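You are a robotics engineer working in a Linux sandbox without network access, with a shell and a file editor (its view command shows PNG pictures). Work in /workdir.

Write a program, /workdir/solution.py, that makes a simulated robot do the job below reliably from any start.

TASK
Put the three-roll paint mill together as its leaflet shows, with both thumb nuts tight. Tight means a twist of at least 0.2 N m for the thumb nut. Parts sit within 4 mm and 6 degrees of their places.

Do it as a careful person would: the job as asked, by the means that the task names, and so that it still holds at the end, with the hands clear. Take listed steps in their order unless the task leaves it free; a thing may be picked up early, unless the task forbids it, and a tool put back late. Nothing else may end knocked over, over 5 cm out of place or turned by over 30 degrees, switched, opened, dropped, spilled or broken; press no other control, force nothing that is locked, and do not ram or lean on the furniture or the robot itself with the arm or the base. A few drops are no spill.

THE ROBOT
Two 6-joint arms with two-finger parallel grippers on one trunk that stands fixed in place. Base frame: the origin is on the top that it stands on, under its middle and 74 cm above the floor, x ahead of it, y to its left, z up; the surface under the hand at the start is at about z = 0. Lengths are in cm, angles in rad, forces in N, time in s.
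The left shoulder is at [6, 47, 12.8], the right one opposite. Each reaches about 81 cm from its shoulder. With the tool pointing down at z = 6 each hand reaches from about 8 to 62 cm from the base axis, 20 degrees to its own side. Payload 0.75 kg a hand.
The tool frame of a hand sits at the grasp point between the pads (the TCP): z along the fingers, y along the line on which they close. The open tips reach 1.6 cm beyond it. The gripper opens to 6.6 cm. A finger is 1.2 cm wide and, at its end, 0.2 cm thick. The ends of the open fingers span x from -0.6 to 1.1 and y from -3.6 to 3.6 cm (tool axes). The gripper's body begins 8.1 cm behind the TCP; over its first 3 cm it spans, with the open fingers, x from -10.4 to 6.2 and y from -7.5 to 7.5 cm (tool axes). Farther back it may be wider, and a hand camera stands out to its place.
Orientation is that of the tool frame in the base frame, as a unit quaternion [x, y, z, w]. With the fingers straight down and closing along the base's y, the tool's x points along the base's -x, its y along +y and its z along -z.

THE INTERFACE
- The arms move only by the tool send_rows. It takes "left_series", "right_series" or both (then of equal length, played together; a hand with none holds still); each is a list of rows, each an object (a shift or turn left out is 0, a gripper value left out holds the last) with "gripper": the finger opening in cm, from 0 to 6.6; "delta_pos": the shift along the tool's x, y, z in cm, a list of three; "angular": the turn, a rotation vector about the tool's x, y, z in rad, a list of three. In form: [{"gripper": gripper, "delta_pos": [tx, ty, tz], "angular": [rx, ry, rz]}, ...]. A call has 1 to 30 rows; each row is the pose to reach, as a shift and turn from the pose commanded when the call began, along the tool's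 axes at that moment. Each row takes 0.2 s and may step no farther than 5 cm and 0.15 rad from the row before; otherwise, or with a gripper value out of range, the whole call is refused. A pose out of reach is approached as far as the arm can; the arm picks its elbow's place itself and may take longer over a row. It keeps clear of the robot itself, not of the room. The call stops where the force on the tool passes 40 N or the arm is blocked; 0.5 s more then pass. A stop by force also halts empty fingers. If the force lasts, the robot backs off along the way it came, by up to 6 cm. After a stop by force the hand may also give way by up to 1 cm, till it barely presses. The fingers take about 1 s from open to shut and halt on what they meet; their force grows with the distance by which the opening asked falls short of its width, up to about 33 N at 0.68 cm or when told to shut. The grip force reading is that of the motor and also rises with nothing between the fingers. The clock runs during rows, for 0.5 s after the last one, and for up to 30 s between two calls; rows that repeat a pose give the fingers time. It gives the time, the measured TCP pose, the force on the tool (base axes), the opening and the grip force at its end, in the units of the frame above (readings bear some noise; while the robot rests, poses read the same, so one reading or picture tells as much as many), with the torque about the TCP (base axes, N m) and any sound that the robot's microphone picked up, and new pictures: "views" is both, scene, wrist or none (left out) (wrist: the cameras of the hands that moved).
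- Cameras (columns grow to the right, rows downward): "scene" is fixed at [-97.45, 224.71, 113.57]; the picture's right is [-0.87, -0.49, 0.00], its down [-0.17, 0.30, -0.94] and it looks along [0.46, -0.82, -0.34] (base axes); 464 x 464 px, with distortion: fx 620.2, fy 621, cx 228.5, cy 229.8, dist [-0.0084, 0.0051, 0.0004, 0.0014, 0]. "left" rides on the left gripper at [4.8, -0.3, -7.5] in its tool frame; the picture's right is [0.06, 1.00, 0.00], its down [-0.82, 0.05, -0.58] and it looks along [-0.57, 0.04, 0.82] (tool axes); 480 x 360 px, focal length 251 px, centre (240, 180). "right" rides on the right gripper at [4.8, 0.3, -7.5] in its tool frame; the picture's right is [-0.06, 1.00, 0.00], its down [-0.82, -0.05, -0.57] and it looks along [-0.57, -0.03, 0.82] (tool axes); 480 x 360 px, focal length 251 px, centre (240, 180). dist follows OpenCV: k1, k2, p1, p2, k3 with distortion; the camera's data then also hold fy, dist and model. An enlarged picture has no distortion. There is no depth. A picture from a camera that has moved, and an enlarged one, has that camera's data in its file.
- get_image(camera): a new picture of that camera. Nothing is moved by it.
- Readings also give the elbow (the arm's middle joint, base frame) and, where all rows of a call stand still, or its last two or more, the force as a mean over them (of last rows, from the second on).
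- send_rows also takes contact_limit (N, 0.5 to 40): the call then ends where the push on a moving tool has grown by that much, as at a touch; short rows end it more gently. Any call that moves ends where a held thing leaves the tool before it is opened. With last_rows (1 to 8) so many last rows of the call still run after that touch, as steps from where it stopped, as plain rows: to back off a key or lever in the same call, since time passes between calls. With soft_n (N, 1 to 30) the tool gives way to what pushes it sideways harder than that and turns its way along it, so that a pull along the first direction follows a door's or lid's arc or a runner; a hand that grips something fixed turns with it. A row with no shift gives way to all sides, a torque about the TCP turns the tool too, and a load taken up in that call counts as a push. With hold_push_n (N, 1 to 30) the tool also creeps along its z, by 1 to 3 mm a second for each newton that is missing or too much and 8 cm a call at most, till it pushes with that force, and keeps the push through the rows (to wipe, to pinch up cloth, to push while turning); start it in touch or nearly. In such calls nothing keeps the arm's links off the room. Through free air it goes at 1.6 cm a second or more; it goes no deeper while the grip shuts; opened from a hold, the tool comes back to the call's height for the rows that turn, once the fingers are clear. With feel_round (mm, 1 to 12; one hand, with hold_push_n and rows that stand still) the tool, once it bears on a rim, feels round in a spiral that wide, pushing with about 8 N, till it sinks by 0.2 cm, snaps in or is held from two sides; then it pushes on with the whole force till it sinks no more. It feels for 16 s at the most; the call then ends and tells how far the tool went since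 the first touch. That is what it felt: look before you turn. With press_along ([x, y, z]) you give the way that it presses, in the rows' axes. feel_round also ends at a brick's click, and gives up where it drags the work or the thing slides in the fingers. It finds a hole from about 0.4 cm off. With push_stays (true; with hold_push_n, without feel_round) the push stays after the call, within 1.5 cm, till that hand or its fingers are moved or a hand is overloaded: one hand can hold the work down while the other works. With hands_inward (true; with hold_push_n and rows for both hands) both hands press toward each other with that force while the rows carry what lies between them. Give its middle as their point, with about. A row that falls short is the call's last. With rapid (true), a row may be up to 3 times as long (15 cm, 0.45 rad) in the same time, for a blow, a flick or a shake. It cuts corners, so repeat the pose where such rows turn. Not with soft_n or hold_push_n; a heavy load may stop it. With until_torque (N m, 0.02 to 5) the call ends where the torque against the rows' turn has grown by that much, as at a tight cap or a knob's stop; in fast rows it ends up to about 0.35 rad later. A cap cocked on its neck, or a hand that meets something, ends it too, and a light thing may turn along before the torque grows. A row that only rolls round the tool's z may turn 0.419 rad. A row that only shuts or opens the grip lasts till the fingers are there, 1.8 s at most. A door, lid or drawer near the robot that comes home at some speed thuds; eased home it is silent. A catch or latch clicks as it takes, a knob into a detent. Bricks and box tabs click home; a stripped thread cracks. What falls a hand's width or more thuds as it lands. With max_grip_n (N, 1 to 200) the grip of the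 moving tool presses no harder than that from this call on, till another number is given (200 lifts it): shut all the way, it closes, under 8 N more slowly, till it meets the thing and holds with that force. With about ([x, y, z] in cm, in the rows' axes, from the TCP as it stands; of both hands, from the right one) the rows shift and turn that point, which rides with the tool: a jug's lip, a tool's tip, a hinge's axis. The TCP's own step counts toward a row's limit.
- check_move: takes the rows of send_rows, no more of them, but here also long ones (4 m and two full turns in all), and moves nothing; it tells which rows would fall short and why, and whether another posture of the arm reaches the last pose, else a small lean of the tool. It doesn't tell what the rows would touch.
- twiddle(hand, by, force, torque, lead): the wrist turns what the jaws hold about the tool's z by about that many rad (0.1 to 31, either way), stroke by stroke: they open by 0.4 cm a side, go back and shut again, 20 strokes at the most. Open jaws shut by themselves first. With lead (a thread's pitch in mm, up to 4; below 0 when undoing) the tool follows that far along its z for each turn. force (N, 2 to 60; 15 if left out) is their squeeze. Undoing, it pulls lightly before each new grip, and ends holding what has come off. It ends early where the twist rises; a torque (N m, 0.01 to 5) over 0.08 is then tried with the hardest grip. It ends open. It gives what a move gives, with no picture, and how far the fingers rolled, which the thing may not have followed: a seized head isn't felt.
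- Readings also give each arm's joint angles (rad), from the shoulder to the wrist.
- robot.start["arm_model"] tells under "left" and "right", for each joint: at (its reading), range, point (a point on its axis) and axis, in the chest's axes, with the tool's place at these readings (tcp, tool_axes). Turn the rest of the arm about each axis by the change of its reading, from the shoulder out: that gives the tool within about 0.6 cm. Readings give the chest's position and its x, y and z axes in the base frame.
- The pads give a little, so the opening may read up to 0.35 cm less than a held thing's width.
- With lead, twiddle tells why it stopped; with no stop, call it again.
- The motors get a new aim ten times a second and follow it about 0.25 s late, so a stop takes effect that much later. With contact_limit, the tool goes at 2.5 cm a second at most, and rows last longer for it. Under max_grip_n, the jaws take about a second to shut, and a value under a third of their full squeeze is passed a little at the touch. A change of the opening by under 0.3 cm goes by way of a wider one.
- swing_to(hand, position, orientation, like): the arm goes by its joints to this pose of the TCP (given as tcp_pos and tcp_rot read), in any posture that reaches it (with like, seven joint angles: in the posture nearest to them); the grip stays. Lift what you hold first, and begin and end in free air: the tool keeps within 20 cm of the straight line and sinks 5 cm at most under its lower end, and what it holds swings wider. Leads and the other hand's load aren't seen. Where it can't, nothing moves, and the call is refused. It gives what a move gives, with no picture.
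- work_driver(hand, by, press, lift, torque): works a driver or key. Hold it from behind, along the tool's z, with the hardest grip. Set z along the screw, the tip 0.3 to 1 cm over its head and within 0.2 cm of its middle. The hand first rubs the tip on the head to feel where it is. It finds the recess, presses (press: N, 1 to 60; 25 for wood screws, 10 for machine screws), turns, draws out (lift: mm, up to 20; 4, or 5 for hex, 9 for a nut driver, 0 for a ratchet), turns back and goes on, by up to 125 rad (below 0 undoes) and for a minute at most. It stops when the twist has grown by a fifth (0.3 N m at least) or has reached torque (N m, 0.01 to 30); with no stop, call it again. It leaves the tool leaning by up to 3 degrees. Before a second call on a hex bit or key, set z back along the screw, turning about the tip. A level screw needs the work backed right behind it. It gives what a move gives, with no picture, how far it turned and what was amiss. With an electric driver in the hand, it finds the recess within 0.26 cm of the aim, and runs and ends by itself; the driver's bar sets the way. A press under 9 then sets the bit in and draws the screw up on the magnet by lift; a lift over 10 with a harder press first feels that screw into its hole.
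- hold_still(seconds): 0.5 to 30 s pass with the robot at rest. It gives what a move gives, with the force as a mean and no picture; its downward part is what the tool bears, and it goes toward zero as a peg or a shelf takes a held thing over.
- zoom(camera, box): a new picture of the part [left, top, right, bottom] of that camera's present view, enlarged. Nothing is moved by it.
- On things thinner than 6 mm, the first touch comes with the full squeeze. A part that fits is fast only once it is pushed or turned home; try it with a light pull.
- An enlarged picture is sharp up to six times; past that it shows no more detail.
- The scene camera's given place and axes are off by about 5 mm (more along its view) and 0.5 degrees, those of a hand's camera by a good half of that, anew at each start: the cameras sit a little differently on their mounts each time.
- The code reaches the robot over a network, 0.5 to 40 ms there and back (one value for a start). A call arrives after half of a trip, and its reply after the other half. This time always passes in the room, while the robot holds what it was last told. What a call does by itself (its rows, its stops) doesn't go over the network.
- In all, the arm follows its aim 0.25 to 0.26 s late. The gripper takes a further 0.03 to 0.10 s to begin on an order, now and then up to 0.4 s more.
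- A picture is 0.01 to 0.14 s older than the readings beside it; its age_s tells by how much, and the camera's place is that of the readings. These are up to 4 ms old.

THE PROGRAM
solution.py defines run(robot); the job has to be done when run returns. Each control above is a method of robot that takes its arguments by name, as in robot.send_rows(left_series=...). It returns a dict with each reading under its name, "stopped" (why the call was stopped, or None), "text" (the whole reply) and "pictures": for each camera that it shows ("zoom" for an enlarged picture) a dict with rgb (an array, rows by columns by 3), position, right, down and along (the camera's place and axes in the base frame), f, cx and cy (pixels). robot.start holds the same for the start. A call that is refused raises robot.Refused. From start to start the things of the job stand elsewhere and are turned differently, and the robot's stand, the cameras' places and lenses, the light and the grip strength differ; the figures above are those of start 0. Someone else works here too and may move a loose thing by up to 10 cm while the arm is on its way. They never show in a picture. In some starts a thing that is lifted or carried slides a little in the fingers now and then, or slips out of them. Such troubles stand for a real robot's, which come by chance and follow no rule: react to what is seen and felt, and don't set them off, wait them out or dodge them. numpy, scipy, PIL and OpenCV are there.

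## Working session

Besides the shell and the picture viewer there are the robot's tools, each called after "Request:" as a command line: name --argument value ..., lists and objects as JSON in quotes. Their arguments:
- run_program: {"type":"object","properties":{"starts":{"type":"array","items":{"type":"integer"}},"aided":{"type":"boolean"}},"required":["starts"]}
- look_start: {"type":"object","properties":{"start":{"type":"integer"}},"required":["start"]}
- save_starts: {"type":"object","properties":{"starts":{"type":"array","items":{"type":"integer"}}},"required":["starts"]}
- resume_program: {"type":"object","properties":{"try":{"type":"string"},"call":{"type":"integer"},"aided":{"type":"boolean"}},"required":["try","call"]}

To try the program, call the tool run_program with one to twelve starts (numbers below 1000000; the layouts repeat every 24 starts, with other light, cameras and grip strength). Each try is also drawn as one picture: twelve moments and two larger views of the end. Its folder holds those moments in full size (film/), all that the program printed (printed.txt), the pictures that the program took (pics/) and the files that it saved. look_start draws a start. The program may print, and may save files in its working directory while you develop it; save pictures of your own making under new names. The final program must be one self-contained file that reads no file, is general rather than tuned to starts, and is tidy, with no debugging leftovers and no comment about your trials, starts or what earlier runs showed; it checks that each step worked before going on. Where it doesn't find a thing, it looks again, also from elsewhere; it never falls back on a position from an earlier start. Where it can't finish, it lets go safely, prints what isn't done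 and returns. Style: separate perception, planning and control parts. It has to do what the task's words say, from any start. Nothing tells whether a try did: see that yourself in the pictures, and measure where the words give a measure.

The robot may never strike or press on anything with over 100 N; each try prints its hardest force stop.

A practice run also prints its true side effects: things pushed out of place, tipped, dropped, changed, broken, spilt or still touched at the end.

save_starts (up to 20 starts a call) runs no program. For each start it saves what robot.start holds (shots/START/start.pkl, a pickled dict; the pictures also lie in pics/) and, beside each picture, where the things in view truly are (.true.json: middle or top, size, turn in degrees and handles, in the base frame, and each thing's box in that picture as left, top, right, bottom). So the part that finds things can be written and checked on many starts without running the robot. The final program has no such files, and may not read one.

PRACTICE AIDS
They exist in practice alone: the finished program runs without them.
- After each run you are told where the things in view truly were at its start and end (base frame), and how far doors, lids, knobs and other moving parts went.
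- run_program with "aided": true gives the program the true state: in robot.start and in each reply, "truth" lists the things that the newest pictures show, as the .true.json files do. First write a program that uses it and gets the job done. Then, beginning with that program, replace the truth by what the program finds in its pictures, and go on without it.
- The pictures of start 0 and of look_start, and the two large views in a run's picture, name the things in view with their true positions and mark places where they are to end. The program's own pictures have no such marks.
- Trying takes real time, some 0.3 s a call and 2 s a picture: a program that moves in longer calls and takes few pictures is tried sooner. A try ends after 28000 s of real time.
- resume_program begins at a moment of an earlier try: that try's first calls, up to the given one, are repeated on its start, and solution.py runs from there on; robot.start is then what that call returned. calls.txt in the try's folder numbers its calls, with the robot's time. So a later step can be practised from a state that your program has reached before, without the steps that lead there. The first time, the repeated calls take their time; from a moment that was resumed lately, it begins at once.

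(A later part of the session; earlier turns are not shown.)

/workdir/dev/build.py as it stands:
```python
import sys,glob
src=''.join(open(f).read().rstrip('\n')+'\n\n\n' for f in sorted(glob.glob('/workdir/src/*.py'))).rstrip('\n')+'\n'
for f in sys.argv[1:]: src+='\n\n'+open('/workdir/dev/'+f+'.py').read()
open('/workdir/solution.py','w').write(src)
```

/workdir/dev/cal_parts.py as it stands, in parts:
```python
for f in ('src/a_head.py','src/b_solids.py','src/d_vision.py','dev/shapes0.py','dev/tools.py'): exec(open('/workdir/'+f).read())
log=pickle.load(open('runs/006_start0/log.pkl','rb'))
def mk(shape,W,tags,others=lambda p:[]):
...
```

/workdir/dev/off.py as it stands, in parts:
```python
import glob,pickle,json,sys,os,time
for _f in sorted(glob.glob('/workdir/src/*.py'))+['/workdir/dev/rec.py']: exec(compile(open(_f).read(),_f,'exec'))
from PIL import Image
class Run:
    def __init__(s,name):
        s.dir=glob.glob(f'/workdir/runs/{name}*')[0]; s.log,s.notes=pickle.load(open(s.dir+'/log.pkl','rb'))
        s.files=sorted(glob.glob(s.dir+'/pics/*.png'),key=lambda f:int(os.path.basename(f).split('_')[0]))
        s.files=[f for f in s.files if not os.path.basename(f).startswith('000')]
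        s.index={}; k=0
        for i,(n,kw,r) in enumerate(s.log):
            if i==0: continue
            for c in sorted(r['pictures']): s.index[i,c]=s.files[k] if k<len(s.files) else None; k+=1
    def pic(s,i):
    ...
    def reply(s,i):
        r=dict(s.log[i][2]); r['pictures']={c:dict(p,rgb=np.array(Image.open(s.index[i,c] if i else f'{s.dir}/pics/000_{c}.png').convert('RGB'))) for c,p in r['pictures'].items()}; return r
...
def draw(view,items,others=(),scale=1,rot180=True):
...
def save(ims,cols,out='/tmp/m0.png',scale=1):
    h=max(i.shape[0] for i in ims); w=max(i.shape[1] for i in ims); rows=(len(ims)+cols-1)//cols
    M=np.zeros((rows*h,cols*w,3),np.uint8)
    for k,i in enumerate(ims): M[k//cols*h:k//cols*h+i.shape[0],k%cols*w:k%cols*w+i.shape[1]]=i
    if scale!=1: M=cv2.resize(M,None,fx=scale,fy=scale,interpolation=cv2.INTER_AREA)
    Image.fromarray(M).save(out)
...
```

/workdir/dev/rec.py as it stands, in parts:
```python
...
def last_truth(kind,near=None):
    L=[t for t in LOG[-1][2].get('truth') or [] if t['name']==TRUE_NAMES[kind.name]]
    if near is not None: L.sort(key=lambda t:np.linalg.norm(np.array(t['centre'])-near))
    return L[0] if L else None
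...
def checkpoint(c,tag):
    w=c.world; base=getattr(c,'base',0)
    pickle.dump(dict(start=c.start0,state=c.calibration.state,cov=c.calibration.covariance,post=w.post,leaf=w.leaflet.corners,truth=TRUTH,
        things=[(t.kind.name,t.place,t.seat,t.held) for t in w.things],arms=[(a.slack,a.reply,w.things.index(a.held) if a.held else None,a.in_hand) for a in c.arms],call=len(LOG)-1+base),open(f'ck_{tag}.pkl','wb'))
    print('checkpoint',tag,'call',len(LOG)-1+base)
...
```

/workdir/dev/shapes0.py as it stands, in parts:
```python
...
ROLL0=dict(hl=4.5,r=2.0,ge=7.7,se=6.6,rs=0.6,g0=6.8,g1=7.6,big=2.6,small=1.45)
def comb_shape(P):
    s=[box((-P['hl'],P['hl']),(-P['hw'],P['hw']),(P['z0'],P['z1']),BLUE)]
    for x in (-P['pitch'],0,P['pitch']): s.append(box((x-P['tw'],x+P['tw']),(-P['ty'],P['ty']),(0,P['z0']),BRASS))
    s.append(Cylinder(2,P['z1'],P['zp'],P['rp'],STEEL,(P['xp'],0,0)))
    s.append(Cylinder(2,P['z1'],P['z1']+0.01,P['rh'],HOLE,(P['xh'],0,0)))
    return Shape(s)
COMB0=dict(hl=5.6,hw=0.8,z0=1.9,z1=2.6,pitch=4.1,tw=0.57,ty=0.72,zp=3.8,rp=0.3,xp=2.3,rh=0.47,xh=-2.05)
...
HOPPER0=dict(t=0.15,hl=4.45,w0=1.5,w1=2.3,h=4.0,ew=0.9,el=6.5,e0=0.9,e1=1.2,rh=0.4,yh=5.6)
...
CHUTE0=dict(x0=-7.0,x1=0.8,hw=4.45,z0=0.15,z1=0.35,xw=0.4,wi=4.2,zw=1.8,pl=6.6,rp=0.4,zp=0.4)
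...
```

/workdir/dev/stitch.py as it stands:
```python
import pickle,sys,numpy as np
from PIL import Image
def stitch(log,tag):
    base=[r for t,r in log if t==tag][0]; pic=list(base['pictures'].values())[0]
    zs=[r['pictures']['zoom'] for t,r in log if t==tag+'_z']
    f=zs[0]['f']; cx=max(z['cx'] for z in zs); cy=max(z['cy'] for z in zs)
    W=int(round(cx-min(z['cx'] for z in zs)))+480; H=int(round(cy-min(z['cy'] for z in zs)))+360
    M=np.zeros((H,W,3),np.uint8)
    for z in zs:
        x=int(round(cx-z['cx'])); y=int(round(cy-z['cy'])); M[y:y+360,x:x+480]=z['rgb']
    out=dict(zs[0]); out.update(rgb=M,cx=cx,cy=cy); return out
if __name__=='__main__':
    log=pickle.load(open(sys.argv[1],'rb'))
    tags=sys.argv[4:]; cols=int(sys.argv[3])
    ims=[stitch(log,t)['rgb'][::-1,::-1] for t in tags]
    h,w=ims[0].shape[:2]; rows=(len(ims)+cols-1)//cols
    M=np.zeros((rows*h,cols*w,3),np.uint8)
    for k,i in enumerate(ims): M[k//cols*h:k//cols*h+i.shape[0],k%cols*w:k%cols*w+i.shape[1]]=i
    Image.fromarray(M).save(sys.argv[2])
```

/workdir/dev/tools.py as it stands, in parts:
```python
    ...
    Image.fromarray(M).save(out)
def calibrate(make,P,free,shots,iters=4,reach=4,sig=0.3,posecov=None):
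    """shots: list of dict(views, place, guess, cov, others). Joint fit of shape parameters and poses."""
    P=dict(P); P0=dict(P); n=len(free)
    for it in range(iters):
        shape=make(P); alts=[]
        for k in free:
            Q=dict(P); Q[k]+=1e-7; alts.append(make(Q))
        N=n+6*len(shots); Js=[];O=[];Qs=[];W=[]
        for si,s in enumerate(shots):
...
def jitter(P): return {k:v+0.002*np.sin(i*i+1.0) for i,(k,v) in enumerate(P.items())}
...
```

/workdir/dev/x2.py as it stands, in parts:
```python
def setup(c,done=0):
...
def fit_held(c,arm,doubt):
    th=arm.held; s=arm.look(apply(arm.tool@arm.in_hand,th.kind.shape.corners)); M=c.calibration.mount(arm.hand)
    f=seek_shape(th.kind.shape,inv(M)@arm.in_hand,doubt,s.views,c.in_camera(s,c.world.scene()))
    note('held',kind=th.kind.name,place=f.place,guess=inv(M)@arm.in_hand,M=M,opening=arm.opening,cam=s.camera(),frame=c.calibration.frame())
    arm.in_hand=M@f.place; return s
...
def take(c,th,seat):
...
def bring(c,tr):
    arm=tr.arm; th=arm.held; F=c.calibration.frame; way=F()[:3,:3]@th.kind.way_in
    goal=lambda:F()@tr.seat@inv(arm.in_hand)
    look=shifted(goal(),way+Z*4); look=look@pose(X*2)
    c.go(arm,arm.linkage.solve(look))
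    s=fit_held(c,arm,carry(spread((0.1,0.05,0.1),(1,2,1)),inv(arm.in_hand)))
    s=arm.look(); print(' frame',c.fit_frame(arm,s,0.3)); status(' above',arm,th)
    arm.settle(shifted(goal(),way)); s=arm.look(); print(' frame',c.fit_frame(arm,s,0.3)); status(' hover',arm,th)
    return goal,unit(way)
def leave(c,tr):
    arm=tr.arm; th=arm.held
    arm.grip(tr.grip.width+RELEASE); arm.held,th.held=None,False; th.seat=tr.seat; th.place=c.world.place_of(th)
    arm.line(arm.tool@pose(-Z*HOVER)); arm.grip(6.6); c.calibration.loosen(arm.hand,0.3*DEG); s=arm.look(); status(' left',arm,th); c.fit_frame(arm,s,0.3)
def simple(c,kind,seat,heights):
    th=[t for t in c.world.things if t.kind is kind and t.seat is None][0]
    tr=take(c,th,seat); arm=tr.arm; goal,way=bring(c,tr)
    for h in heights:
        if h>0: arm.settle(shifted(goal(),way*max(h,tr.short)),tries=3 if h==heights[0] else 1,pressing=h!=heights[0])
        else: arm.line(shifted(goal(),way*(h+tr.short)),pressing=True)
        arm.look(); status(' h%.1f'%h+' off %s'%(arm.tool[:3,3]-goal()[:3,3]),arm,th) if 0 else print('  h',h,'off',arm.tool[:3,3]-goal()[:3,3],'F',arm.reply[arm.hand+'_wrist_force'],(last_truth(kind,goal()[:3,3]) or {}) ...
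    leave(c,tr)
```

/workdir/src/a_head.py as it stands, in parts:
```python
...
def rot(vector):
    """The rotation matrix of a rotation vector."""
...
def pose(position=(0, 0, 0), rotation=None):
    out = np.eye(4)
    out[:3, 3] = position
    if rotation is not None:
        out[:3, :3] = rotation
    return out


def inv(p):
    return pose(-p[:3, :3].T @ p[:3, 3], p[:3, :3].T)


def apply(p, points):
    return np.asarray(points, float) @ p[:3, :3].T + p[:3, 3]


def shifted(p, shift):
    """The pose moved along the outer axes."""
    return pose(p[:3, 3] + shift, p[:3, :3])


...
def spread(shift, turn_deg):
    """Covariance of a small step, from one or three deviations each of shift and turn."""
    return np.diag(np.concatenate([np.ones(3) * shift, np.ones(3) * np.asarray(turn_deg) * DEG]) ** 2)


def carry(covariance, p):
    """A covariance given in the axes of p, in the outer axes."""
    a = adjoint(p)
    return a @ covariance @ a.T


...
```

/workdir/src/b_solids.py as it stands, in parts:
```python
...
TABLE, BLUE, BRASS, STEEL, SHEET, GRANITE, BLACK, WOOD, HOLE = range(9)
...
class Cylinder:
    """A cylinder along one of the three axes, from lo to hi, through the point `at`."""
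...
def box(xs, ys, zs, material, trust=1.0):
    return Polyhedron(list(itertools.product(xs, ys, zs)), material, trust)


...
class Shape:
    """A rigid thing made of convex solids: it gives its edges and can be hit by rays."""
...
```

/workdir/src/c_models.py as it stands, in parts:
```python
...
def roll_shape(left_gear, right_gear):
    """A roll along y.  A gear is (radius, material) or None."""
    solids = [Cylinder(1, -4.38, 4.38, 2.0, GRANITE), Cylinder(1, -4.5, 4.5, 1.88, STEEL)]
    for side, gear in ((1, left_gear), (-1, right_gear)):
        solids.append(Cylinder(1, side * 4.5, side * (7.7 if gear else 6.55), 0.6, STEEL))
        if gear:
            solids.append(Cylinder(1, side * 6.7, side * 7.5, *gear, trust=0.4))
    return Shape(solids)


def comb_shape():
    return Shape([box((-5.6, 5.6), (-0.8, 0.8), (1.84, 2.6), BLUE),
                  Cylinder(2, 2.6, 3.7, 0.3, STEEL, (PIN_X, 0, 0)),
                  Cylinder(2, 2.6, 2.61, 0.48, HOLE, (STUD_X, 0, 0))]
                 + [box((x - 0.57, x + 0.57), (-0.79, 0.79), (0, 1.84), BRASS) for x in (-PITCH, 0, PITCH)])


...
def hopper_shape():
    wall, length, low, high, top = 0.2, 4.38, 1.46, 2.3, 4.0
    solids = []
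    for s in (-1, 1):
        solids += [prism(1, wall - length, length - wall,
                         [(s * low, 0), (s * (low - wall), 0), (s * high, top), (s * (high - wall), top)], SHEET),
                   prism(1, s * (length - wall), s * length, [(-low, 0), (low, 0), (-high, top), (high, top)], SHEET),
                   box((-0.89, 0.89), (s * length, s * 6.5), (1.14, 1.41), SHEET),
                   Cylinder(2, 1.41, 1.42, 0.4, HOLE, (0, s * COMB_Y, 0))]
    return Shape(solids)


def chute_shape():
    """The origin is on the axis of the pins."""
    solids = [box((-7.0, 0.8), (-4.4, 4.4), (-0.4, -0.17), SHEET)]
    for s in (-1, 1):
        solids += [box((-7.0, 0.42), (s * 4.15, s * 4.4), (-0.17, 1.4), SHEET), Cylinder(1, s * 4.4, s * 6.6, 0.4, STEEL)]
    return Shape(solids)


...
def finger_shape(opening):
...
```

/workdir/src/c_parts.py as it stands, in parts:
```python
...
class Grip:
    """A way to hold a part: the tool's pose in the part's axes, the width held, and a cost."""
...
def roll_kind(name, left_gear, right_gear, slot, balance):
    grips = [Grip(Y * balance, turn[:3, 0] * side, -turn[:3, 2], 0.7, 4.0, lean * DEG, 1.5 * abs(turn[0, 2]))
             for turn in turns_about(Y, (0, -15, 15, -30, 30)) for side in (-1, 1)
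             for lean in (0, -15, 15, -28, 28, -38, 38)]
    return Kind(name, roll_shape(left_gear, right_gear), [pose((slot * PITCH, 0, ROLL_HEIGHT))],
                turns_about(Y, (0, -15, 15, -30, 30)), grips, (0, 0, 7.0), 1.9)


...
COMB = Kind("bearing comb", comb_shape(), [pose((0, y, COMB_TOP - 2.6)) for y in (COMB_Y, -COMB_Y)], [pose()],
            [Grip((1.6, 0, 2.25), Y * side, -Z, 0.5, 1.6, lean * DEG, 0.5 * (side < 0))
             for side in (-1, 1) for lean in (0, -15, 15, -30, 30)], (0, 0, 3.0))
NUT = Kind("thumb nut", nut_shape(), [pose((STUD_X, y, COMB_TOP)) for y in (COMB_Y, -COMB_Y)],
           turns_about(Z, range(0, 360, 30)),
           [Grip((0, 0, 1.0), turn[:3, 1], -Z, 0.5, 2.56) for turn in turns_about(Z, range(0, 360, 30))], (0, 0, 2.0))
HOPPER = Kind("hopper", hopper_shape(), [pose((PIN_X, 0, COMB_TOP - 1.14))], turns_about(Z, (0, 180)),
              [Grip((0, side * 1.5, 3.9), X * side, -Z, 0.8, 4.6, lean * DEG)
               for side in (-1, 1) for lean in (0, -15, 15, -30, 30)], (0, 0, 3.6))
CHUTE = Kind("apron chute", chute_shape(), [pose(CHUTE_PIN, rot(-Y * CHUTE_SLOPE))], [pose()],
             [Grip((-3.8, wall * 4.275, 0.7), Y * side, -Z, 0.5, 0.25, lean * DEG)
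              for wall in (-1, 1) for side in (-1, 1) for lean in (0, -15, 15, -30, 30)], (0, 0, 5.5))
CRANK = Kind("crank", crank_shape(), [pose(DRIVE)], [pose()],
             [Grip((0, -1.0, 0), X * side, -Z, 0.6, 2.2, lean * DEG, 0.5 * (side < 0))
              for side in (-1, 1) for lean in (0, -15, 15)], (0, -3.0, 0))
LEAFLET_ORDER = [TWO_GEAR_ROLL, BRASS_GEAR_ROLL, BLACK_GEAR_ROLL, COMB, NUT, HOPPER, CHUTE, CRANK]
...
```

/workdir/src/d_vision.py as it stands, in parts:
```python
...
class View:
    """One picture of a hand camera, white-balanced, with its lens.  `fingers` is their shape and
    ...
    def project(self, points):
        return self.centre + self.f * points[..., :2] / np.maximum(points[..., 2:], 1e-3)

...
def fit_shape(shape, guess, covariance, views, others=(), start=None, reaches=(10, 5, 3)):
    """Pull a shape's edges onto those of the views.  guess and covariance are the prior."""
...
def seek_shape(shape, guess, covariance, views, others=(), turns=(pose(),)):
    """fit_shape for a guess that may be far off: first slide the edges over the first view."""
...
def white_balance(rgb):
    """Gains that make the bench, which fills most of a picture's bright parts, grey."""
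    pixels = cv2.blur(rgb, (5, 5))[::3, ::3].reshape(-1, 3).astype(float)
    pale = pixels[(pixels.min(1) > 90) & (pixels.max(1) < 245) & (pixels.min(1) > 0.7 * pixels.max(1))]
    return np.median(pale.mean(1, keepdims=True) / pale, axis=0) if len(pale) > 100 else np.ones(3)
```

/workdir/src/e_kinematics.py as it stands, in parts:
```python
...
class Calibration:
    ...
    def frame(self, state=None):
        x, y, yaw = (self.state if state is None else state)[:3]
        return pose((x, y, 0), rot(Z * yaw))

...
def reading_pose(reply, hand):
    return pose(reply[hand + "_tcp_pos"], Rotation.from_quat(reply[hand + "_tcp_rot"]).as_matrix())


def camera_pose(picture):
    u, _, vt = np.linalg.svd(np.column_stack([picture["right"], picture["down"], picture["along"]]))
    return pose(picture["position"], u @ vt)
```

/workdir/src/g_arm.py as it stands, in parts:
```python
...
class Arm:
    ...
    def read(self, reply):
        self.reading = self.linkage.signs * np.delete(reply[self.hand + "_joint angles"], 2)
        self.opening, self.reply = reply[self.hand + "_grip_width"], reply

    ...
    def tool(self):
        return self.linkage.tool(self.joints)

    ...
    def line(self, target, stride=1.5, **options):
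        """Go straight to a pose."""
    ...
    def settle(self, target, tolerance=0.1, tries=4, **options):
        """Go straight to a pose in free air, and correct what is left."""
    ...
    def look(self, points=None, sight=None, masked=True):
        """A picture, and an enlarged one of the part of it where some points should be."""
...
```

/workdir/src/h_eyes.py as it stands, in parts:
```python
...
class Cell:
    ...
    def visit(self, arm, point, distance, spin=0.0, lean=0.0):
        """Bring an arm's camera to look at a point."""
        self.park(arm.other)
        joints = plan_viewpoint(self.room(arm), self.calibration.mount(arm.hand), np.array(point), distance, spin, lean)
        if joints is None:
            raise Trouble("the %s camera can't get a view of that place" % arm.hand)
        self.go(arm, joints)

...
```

View /tmp/m0.png

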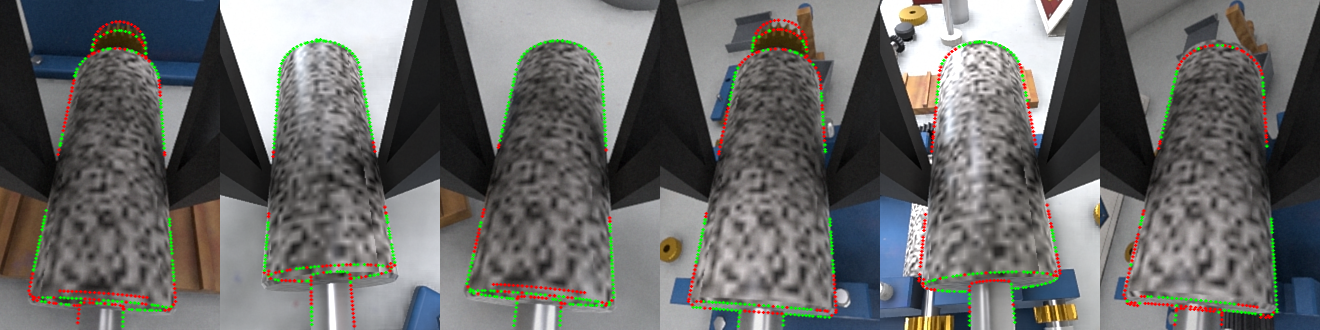

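```bash
cd /workdir && cat > dev/cal2.py <<'E'
exec(open('/workdir/dev/off.py').read())
sys.path.insert(0,'/workdir/dev'); from stitch import stitch
_t=open('/workdir/dev/tools.py').read(); exec(_t[_t.index('def calibrate'):])
_t=open('/workdir/dev/shapes0.py').read(); exec(_t[_t.index('def comb_shape'):])
log=pickle.load(open('runs/006_start0/log.pkl','rb')); D=dict(log)
def roll_shape(P,left,right):
    s=[Cylinder(1,-P['hc'],P['hc'],P['r'],GRANITE),Cylinder(1,-P['hl'],P['hl'],P['r2'],STEEL)]
    for sg,gear in ((1,left),(-1,right)):
        end=P['ge']if gear else P['se']
        s.append(Cylinder(1,sg*P['hl'],sg*end,P['rs'],STEEL))
        if gear: s.append(Cylinder(1,sg*P['g0'],sg*P['g1'],P[gear[0]],gear[1],trust=0.3))
    return Shape(s)
ROLL0=dict(hl=4.55,hc=4.4,r=2.0,r2=1.88,ge=7.7,se=6.6,rs=0.6,g0=6.7,g1=7.5,big=2.65,small=1.42)
s0=D['start'] if 'start' in D else pickle.load(open('shots/0/start.pkl','rb'))
def mk(shape,W,tags,others=lambda p:[]):
    shots=[]
    for tag in tags:
        pic=stitch(log,tag); C=camera_pose(pic); g=inv(C)@W; cov=carry(spread(0.4,3),inv(g))+spread(0.05,0.5)
        hand=list(D[tag]['pictures'])[0]; M=inv(reading_pose(s0,hand))@camera_pose(s0['pictures'][hand])@pose((-.18,0,0) if hand=='right' else (0,0,0.4))
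        fing=(finger_shape(6.6),inv(M)); G=white_balance(s0['pictures'][hand]['rgb'])
        v=View(D[tag]['pictures'][hand],G,fing)
        f=seek_shape(shape,g,cov,[v],others(g)); views=[View(r['pictures']['zoom'],G,fing) for t,r in log if t==tag+'_z']
        f=fit_shape(shape,g,cov,views,others(f.place),start=f.place,reaches=(12,8))
        print(tag,round(f.score,2),end='; ')
        shots.append(dict(views=views,place=f.place,guess=g,cov=cov,big=View(pic,G,fing),others=others(f.place)))
    print(); return shots
def W(c,yaw,off): return pose(c,rot(Z*np.radians(yaw+90)))@pose(off)
ims=[]
def do(make,P,fixed,w,tags,show,reaches=(10,6,4),**kw):
    import io,contextlib
    P=jitter(P); shots=mk(make(P),w,tags,**kw)
    for r in reaches:
        with contextlib.redirect_stdout(sys.stdout if r==reaches[-1] else io.StringIO()): P=calibrate(make,P,[k for k in P if k not in fixed],shots,reach=r,iters=2)
    for k in show:
        b=shots[k]['big']; px=b.project(apply(shots[k]['place'],make(P).corners)); im=draw(b,[(make(P),shots[k]['place'])],shots[k]['others'],rot180=False)
        lo=np.maximum(px.min(0)-10,0).astype(int); hi=(px.max(0)+10).astype(int); ims.append(im[lo[1]:hi[1],lo[0]:hi[0]][::-1,::-1])
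    return P,shots
which=sys.argv[1]
if which=='a':
    do(comb_shape,dict(COMB0,z0=1.84,ty=.79,xp=2.265,zp=3.7),['hl','z1'],W([46.4,-25.5,0],-5,[0,0,0]),['comb0','comb1','comb2'],[1])
    do(hopper_shape,dict(HOPPER0,e0=1.14,e1=1.4,hl=4.38,t=0.2,w0=1.46),['el','h'],W([33.6,-22.6,0],-108,[0,0,0]),['hop0','hop1','hop2'],[0,1])
    do(chute_shape,dict(CHUTE0,z0=0,z1=0.23,hw=4.4,wi=4.15),['pl','zp'],W([45,-43,0],86,[3.1,0,0]),['chute0','chute1','chute2','chute3'],[0,2,3])
    save(ims,3,scale=0.7)
else:
    do(lambda P:roll_shape(P,('big',BLACK),('small',BRASS)),ROLL0,['r','se'],W([34.9,17.5,3.4],-90,[0,0,0]),['two0','two1','two2'],[0,2])
    do(lambda P:roll_shape(P,('small',BLACK),None),ROLL0,['r','big'],W([20.3,23.2,2.0],-116,[0,-0.55,0]),['blk0','blk1'],[0,1])
    save(ims,2,scale=0.8)
E
python3 dev/cal2.py b
```

```text
two0 0.56; two1 0.44; two2 0.5; 
inl 0.50 hl=4.586(8) hc=4.502(9) r2=1.878(10) ge=7.639(14) rs=0.603(4) g0=6.704(12) g1=7.469(13) big=2.777(8) small=1.486(11)
blk0 0.61; blk1 0.61; 
inl 0.61 hl=4.546(10) hc=4.442(11) r2=1.889(9) ge=7.590(16) se=6.514(20) rs=0.606(4) g0=6.658(20) g1=7.441(19) small=1.480(12)
```

View /tmp/m0.png

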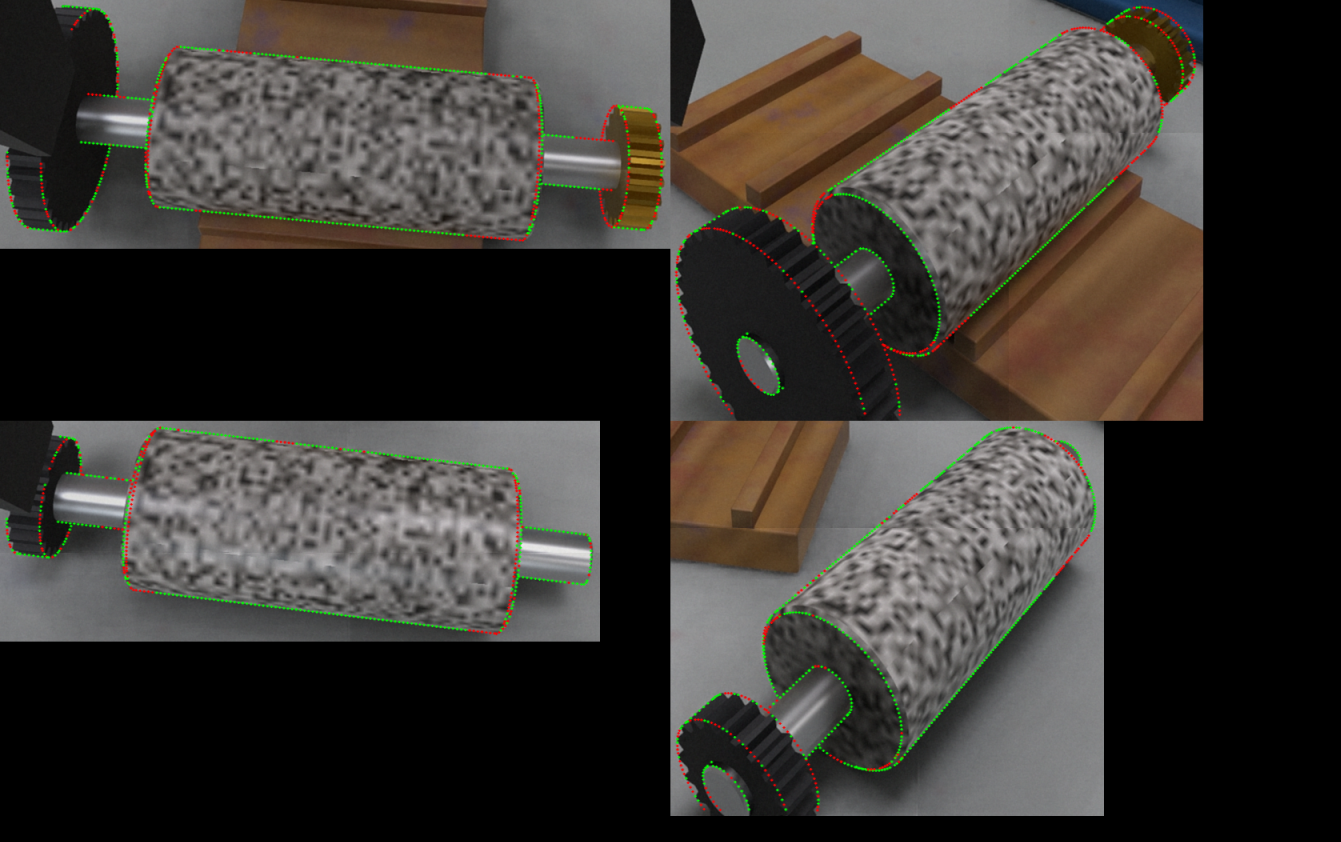

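```bash
cd /workdir && python3 dev/cal2.py a
```

```text
comb0 0.73; comb1 0.71; comb2 0.62; 
inl 0.62 hw=0.801(2) z0=1.840(4) pitch=4.121(6) tw=0.555(4) ty=0.797(4) zp=3.640(11) rp=0.303(5) xp=2.254(11) rh=0.483(4) xh=-2.064(8)
hop0 0.58; hop1 0.45; hop2 0.57; 
inl 0.63 t=0.232(2) hl=4.353(4) w0=1.493(4) w1=2.297(3) ew=0.895(4) e0=1.133(11) e1=1.390(4) rh=0.399(3) yh=5.622(5)
chute0 0.69; chute1 0.59; chute2 0.57; chute3 0.56; 
inl 0.70 x0=-7.055(15) x1=0.791(4) hw=4.522(6) z0=-0.072(7) z1=0.284(7) xw=0.385(5) wi=4.244(5) zw=1.790(7) rp=0.403(3)
```

View /tmp/m0.png

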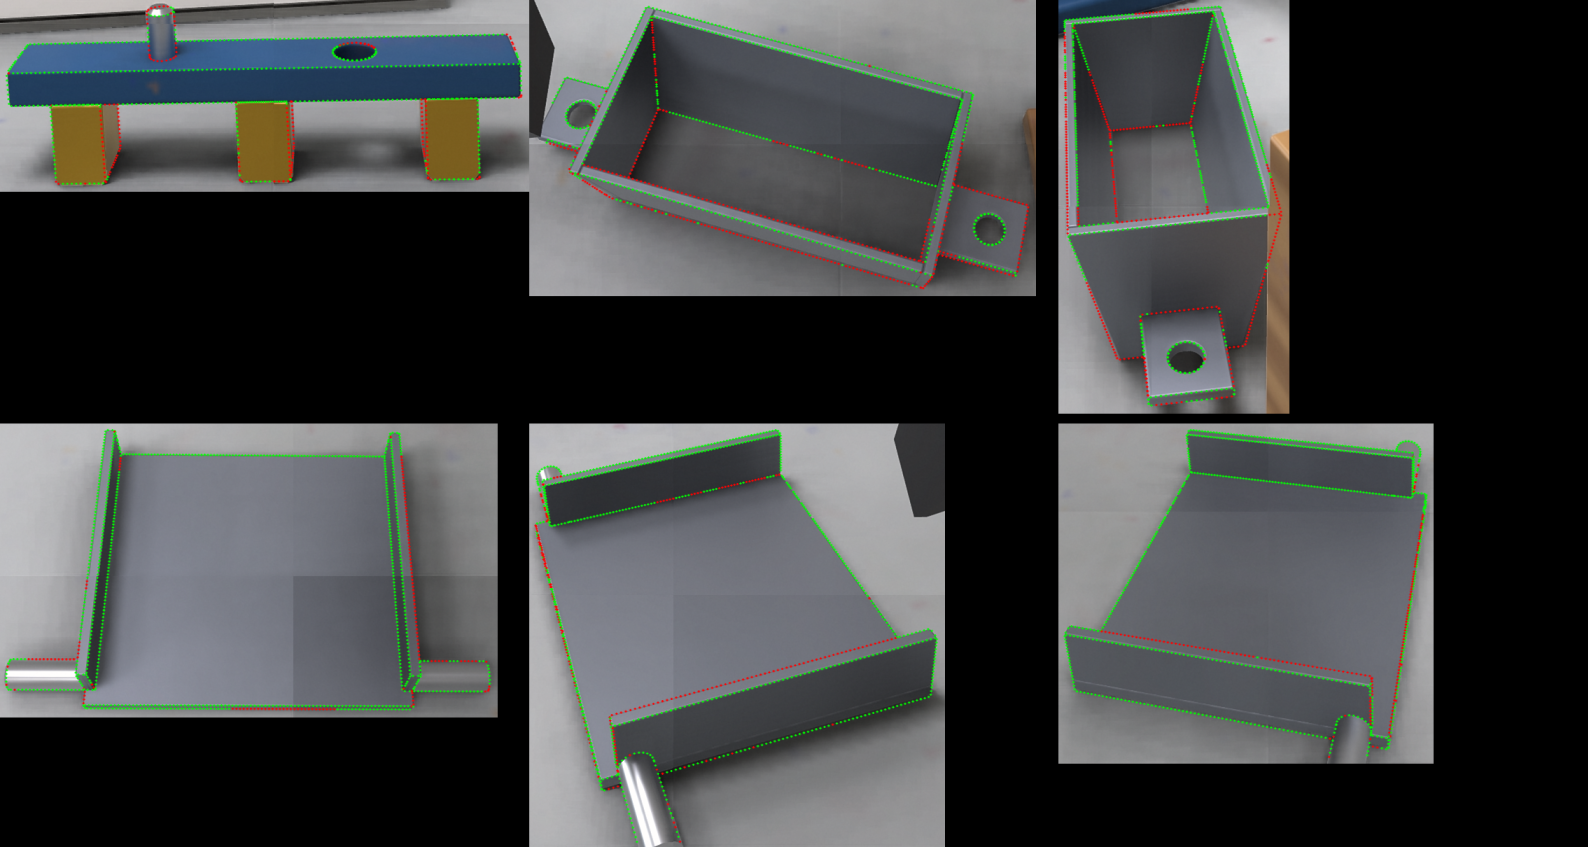

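```bash
cd /workdir && python3 - <<'E'
p='/workdir/src/c_models.py'; s=open(p).read()
s=s.replace("Cylinder(1, -4.38, 4.38, 2.0, GRANITE), Cylinder(1, -4.5, 4.5, 1.88, STEEL)","Cylinder(1, -4.5, 4.5, 2.0, GRANITE), Cylinder(1, -4.6, 4.6, 1.89, STEEL)")
s=s.replace("side * 4.5, side * (7.7 if gear else 6.55)","side * 4.6, side * (7.7 if gear else 6.6)").replace("side * 6.7, side * 7.5","side * 6.74, side * 7.53")
s=s.replace("wall, length, low, high, top = 0.2, 4.38, 1.46, 2.3, 4.0","wall, length, low, high, top = 0.235, 4.35, 1.49, 2.3, 4.0")
s=s.replace("(1.14, 1.41), SHEET","(1.13, 1.39), SHEET").replace("Cylinder(2, 1.41, 1.42, 0.4","Cylinder(2, 1.39, 1.4, 0.4")
s=s.replace("(-4.4, 4.4), (-0.4, -0.17)","(-4.5, 4.5), (-0.42, -0.11)").replace("box((-7.0, 0.42), (s * 4.15, s * 4.4), (-0.17, 1.4), SHEET), Cylinder(1, s * 4.4,","box((-7.0, 0.39), (s * 4.22, s * 4.5), (-0.11, 1.39), SHEET), Cylinder(1, s * 4.5,")
s=s.replace("(x - 0.57, x + 0.57), (-0.79, 0.79)","(x - 0.555, x + 0.555), (-0.795, 0.795)").replace("Cylinder(2, 2.6, 3.7, 0.3","Cylinder(2, 2.6, 3.66, 0.3")
open(p,'w').write(s)
p='/workdir/src/c_parts.py'; s=open(p).read()
s=s.replace("(2.65, ","(2.72, ").replace("(1.42, ","(1.46, ").replace("grips, (0, 0, 7.0), 1.9)","grips, (0, 0, 5.8), 1.9)")
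s=s.replace("Grip((1.6, 0, 2.25), Y * side, -Z, 0.5,","Grip((2.1, 0, 2.25), Y * side, -Z, 0.38,").replace("for lean in (0, -15, 15, -30, 30)], (0, 0, 3.0))","for lean in (0, -15, 15, -30, 30)], (0, 0, 2.6), 0.3)")
s=s.replace("range(0, 360, 30))], (0, 0, 2.0))","range(0, 360, 30))], (0, 0, 1.6))").replace("(0, 0, 3.6))","(0, 0, 2.0))").replace("(0, 0, 5.5))","(0, 0, 3.3))").replace("(0, -3.0, 0))","(0, -2.9, 0))")
s=s.replace("wall * 4.275, 0.7), Y * side, -Z, 0.5, 0.25,","wall * 4.36, 0.7), Y * side, -Z, 0.5, 0.28,")
open(p,'w').write(s)
p='/workdir/dev/x2.py'; s=open(p).read()
s=s[:s.index('def simple')]+'''
def insert(c,tr,goal,way,tol=0.35,press=1.0):
    arm=tr.arm; kind=arm.held.kind; top=np.linalg.norm(kind.way_in); F=c.calibration.frame()[:3,:3]
    for off in ((0,0),(0,.22),(0,-.22),(.22,0),(-.22,0),(0,.4),(0,-.4)):
        aim=shifted(goal(),F@[*off,0]); arm.settle(shifted(aim,way*top),tolerance=0.12); h=top
        while h>tr.short-press:
            h=max(h-1.2,tr.short-press); arm.line(shifted(aim,way*h),pressing=True,stride=0.4); o=arm.tool[:3,3]-goal()[:3,3]; left=o@way
            if left-h>1.4: break
        arm.look(); print('  try',off,'h %.1f'%h,'off',o,'F',arm.reply[arm.hand+'_wrist_force'],(last_truth(kind,goal()[:3,3]) or {}).get('centre'))
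        if left<tr.short+tol+0.4*(tr.short>0.35): return True
def simple(c,kind,seat):
    th=[t for t in c.world.things if t.kind is kind and t.seat is None][0]
    tr=take(c,th,seat); arm=tr.arm; goal,way=bring(c,tr)
    insert(c,tr,goal,way); leave(c,tr)
'''
s=s.replace("way+Z*4); look=look@pose(X*2)","way+Z*5); look=look@pose(X*2)")
s=s.replace("th=arm.held; s=arm.look(apply(arm.tool@arm.in_hand,th.kind.shape.corners)); M","th=arm.held; s=arm.look(); M")
open(p,'w').write(s)
E
cat > dev/x3.py <<'E'
def quiet(f,*a):
    import io,contextlib
    b=io.StringIO()
    with contextlib.redirect_stdout(b): r=f(*a)
    print(''.join(l+'\n' for l in b.getvalue().split('\n') if 'try' in l or 'hover' in l),end=''); return r
@recorded
def run(robot):
    c=quiet(boot,robot)
    c.visit(c.right,(35,-28,0),40); c.right.look(); c.visit(c.right,(15,-25,0),40); c.right.look()
    setup(c)
    for kind in LEAFLET_ORDER[:3]: quiet(simple,c,kind,kind.seats[0])
    checkpoint(c,'rolls')
    for seat in COMB.seats: simple(c,COMB,seat)
    checkpoint(c,'combs')
E
python3 dev/build.py rec x1 x2 x3 && python3 -c "import solution"
```

```text
(no output)
```

Request:
run_program --starts '[0]' --aided true

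```text
start 0: the program ran to its end; ended at 311 s after 229 calls; force stops 0; side effects: none; picture: runs/014_start0/film.png
truly, at the start (base frame, cm): two-gear roll middle [34.9, 17.5, 3.4], turned -90.0 degrees; brass-gear roll middle [16.3, 6.5, 2.3], turned -59.0 degrees; black-gear roll middle [20.3, 23.2, 2.0], turned -116.0 degrees; bearing comb middle [14.8, -24.5, 1.9], turned -96.0 degrees; bearing comb middle [46.4, -25.5, 1.9], turned -5.0 degrees; steel hopper middle [33.6, -22.6, 2.0], turned -108.0 degrees; steel apron chute middle [45.0, -43.0, 0.9], turned 86.0 degrees; roll mill crank middle [33.4, -34.0, 5.1], turned 90.0 degrees; thumb nut middle [49.7, -2.7, 0.8], turned 137.0 degrees; thumb nut middle [25.7, -23.3, 0.8], turned 88.0 degrees; piston middle [32.4, 32.5, 4.1], turned -90.0 degrees; palm knob middle [23.9, 34.0, 1.2], turned 90.0 degrees; steel barrel middle [33.4, 40.5, 3.1], turned -90.0 degrees; leaflet middle [64.8, -10.5, 13.3], turned -90.0 degrees; brass screw cap middle [24.4, 41.0, 0.8], turned 90.0 degrees
truly, at the end (base frame, cm): two-gear roll middle [33.4, -4.1, 7.3], turned -90.0 degrees; brass-gear roll middle [37.5, -4.5, 7.3], turned -90.0 degrees; black-gear roll middle [29.3, -3.6, 7.3], turned -90.0 degrees; bearing comb middle [33.4, 1.7, 9.8], turned -89.0 degrees; bearing comb middle [33.4, -9.7, 9.8], turned -90.0 degrees; steel hopper middle [33.6, -22.6, 2.0], turned -108.0 degrees; steel apron chute middle [45.0, -43.0, 0.9], turned 86.0 degrees; roll mill crank middle [33.4, -34.0, 5.1], turned 90.0 degrees; thumb nut middle [49.7, -2.7, 0.8], turned 137.0 degrees; thumb nut middle [25.7, -23.3, 0.8], turned 88.0 degrees; steel barrel middle [33.4, 40.5, 3.1], turned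 -90.0 degrees; leaflet middle [64.8, -10.5, 13.3], turned -90.0 degrees; brass screw cap middle [24.4, 41.0, 0.8], turned 90.0 degrees; piston middle [32.4, 32.5, 4.1], turned -90.0 degrees; palm knob middle [23.9, 34.0, 1.2], turned 90.0 degrees; leaflet middle [59.8, 53.0, 13.3], turned -90.0 degrees
 [-0.3, -6.0, 10.7] [33.4, -4.1, 7.3]
 hover w 3.92 F [4.9, 6.2, -3.6] est [37.4  -5.1  12.71] true ([37.5, -4.5, 12.7], -90.0, 7) 
  try (0, 0) h 0.8 off [0.05 0.1  1.63] F [0.4, 1.1, -0.1] [37.5, -4.4, 8.7]
 hover w 3.92 F [2.2, -5.4, -5.5] est [29.36 -3.81 12.89] true ([29.4, -3.4, 12.8], -90.0, 30) 
  try (0, 0) h 2.2 off [ 0.24 -0.16  4.4 ] F [-3.4, 3.9, 14.4] [29.6, -3.7, 11.4]
  try (0, 0.22) h -0.5 off [-0.02 -0.12  0.45] F [-2.0, -0.5, 1.4] [29.3, -3.6, 7.5]
checkpoint rolls call 153
bearing comb right grip [1.78 0.   3.43] [  0. -15.   0.] open 3.6 short 0.2 turn [0. 0. 0.]
   fit 0.90 n341 [-0.3  -0.56 -0.25] [-0.2  0.  -0.5]
 off [ 0.01 -0.18  0.08]
   fit 0.87 n166 [0.02 0.03 0.07] [ 0.1 -0.2 -0.6]
 lifted w 1.55 F [0.5, -0.8, -5.3] est [ 14.39 -25.39   6.5 ] true ([14.7, -24.9, 6.7], -97.0, 1) 
   fit 0.73 n169 [-0.16  0.01  0.16] [ 0.   1.5 -0.1]
   fit 0.67 n187 [ 0.02 -0.07  0.04] [-0.1  0.   0.1]
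 frame True
 above w 1.55 F [-4.2, -6.6, -3.2] est [31.03  1.4  16.13] true ([31.1, 1.9, 16.1], -90.0, 1) 
   fit 0.60 n89 [-0.04  0.   -0.01] [0. 0. 0.]
 frame True
 hover w 1.55 F [6.3, 10.4, -0.6] est [33.51  0.91 12.02] true ([33.7, 1.4, 12.0], -90.0, 1) 
  try (0, 0) h -0.8 off [0.01 0.   0.55] F [-0.8, 2.3, 13.1] [33.4, 1.7, 10.2]
 left w 6.59 F [5.6, 10.3, 2.9] est  true ([33.4, 1.7, 9.8], -89.0, 0) 
   fit 0.76 n214 [0.02 0.01 0.01] [ 0.  -0.1  0. ]
bearing comb right grip [2.1  0.   3.47] [0. 0. 0.] open 3.6 short 0.0 turn [0. 0. 0.]
   fit 0.90 n305 [-0.66  0.38 -0.2 ] [ 0.3 -0.5 -1.1]
 off [-0.07  0.02  0.01]
   fit 0.77 n175 [-0.01  0.02 -0.02] [ 0.1 -0.3 -0. ]
 lifted w 1.55 F [-0.3, -0.8, -5.2] est [ 45.73 -26.31   6.32] true ([46.2, -25.6, 6.5], -5.0, 1) 
   fit 0.68 n176 [0.01 0.02 0.03] [ 0.1  0.  -0.2]
   fit 0.51 n30 [-0.04  0.16  0.17] [ 0.3 -0.   0.1]
 frame False
 above w 1.55 F [-1.6, -3.1, -1.9] est [ 31.22 -10.09  17.23] true ([31.4, -9.6, 17.4], -89.0, 1) 
   fit 0.59 n20 [-0.02  0.05  0.04] [ 0.1 -0.   0. ]
 frame False
 hover w 1.55 F [0.5, 0.8, -4.1] est [ 33.13 -10.26  12.22] true ([33.3, -9.7, 12.3], -90.0, 1) 
  try (0, 0) h -1.0 off [0.2  0.16 1.04] F [-3.2, -5.9, 17.9] [33.6, -9.5, 11.2]
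  try (0, 0.22) h -1.0 off [0.2  0.46 1.16] F [-3.7, -2.0, 19.1] [33.5, -9.2, 11.3]
  try (0, -0.22) h -1.0 off [ 0.14 -0.01  0.21] F [-1.3, -1.6, 11.3] [33.4, -9.6, 10.5]
 left w 6.59 F [2.6, 4.2, -1.3] est  true ([33.4, -9.7, 9.8], -90.0, 0) 
   fit 0.76 n170 [-0.02  0.05 -0.06] [ 0.   0.1 -0.1]
checkpoint combs call 229
cpu 8
```

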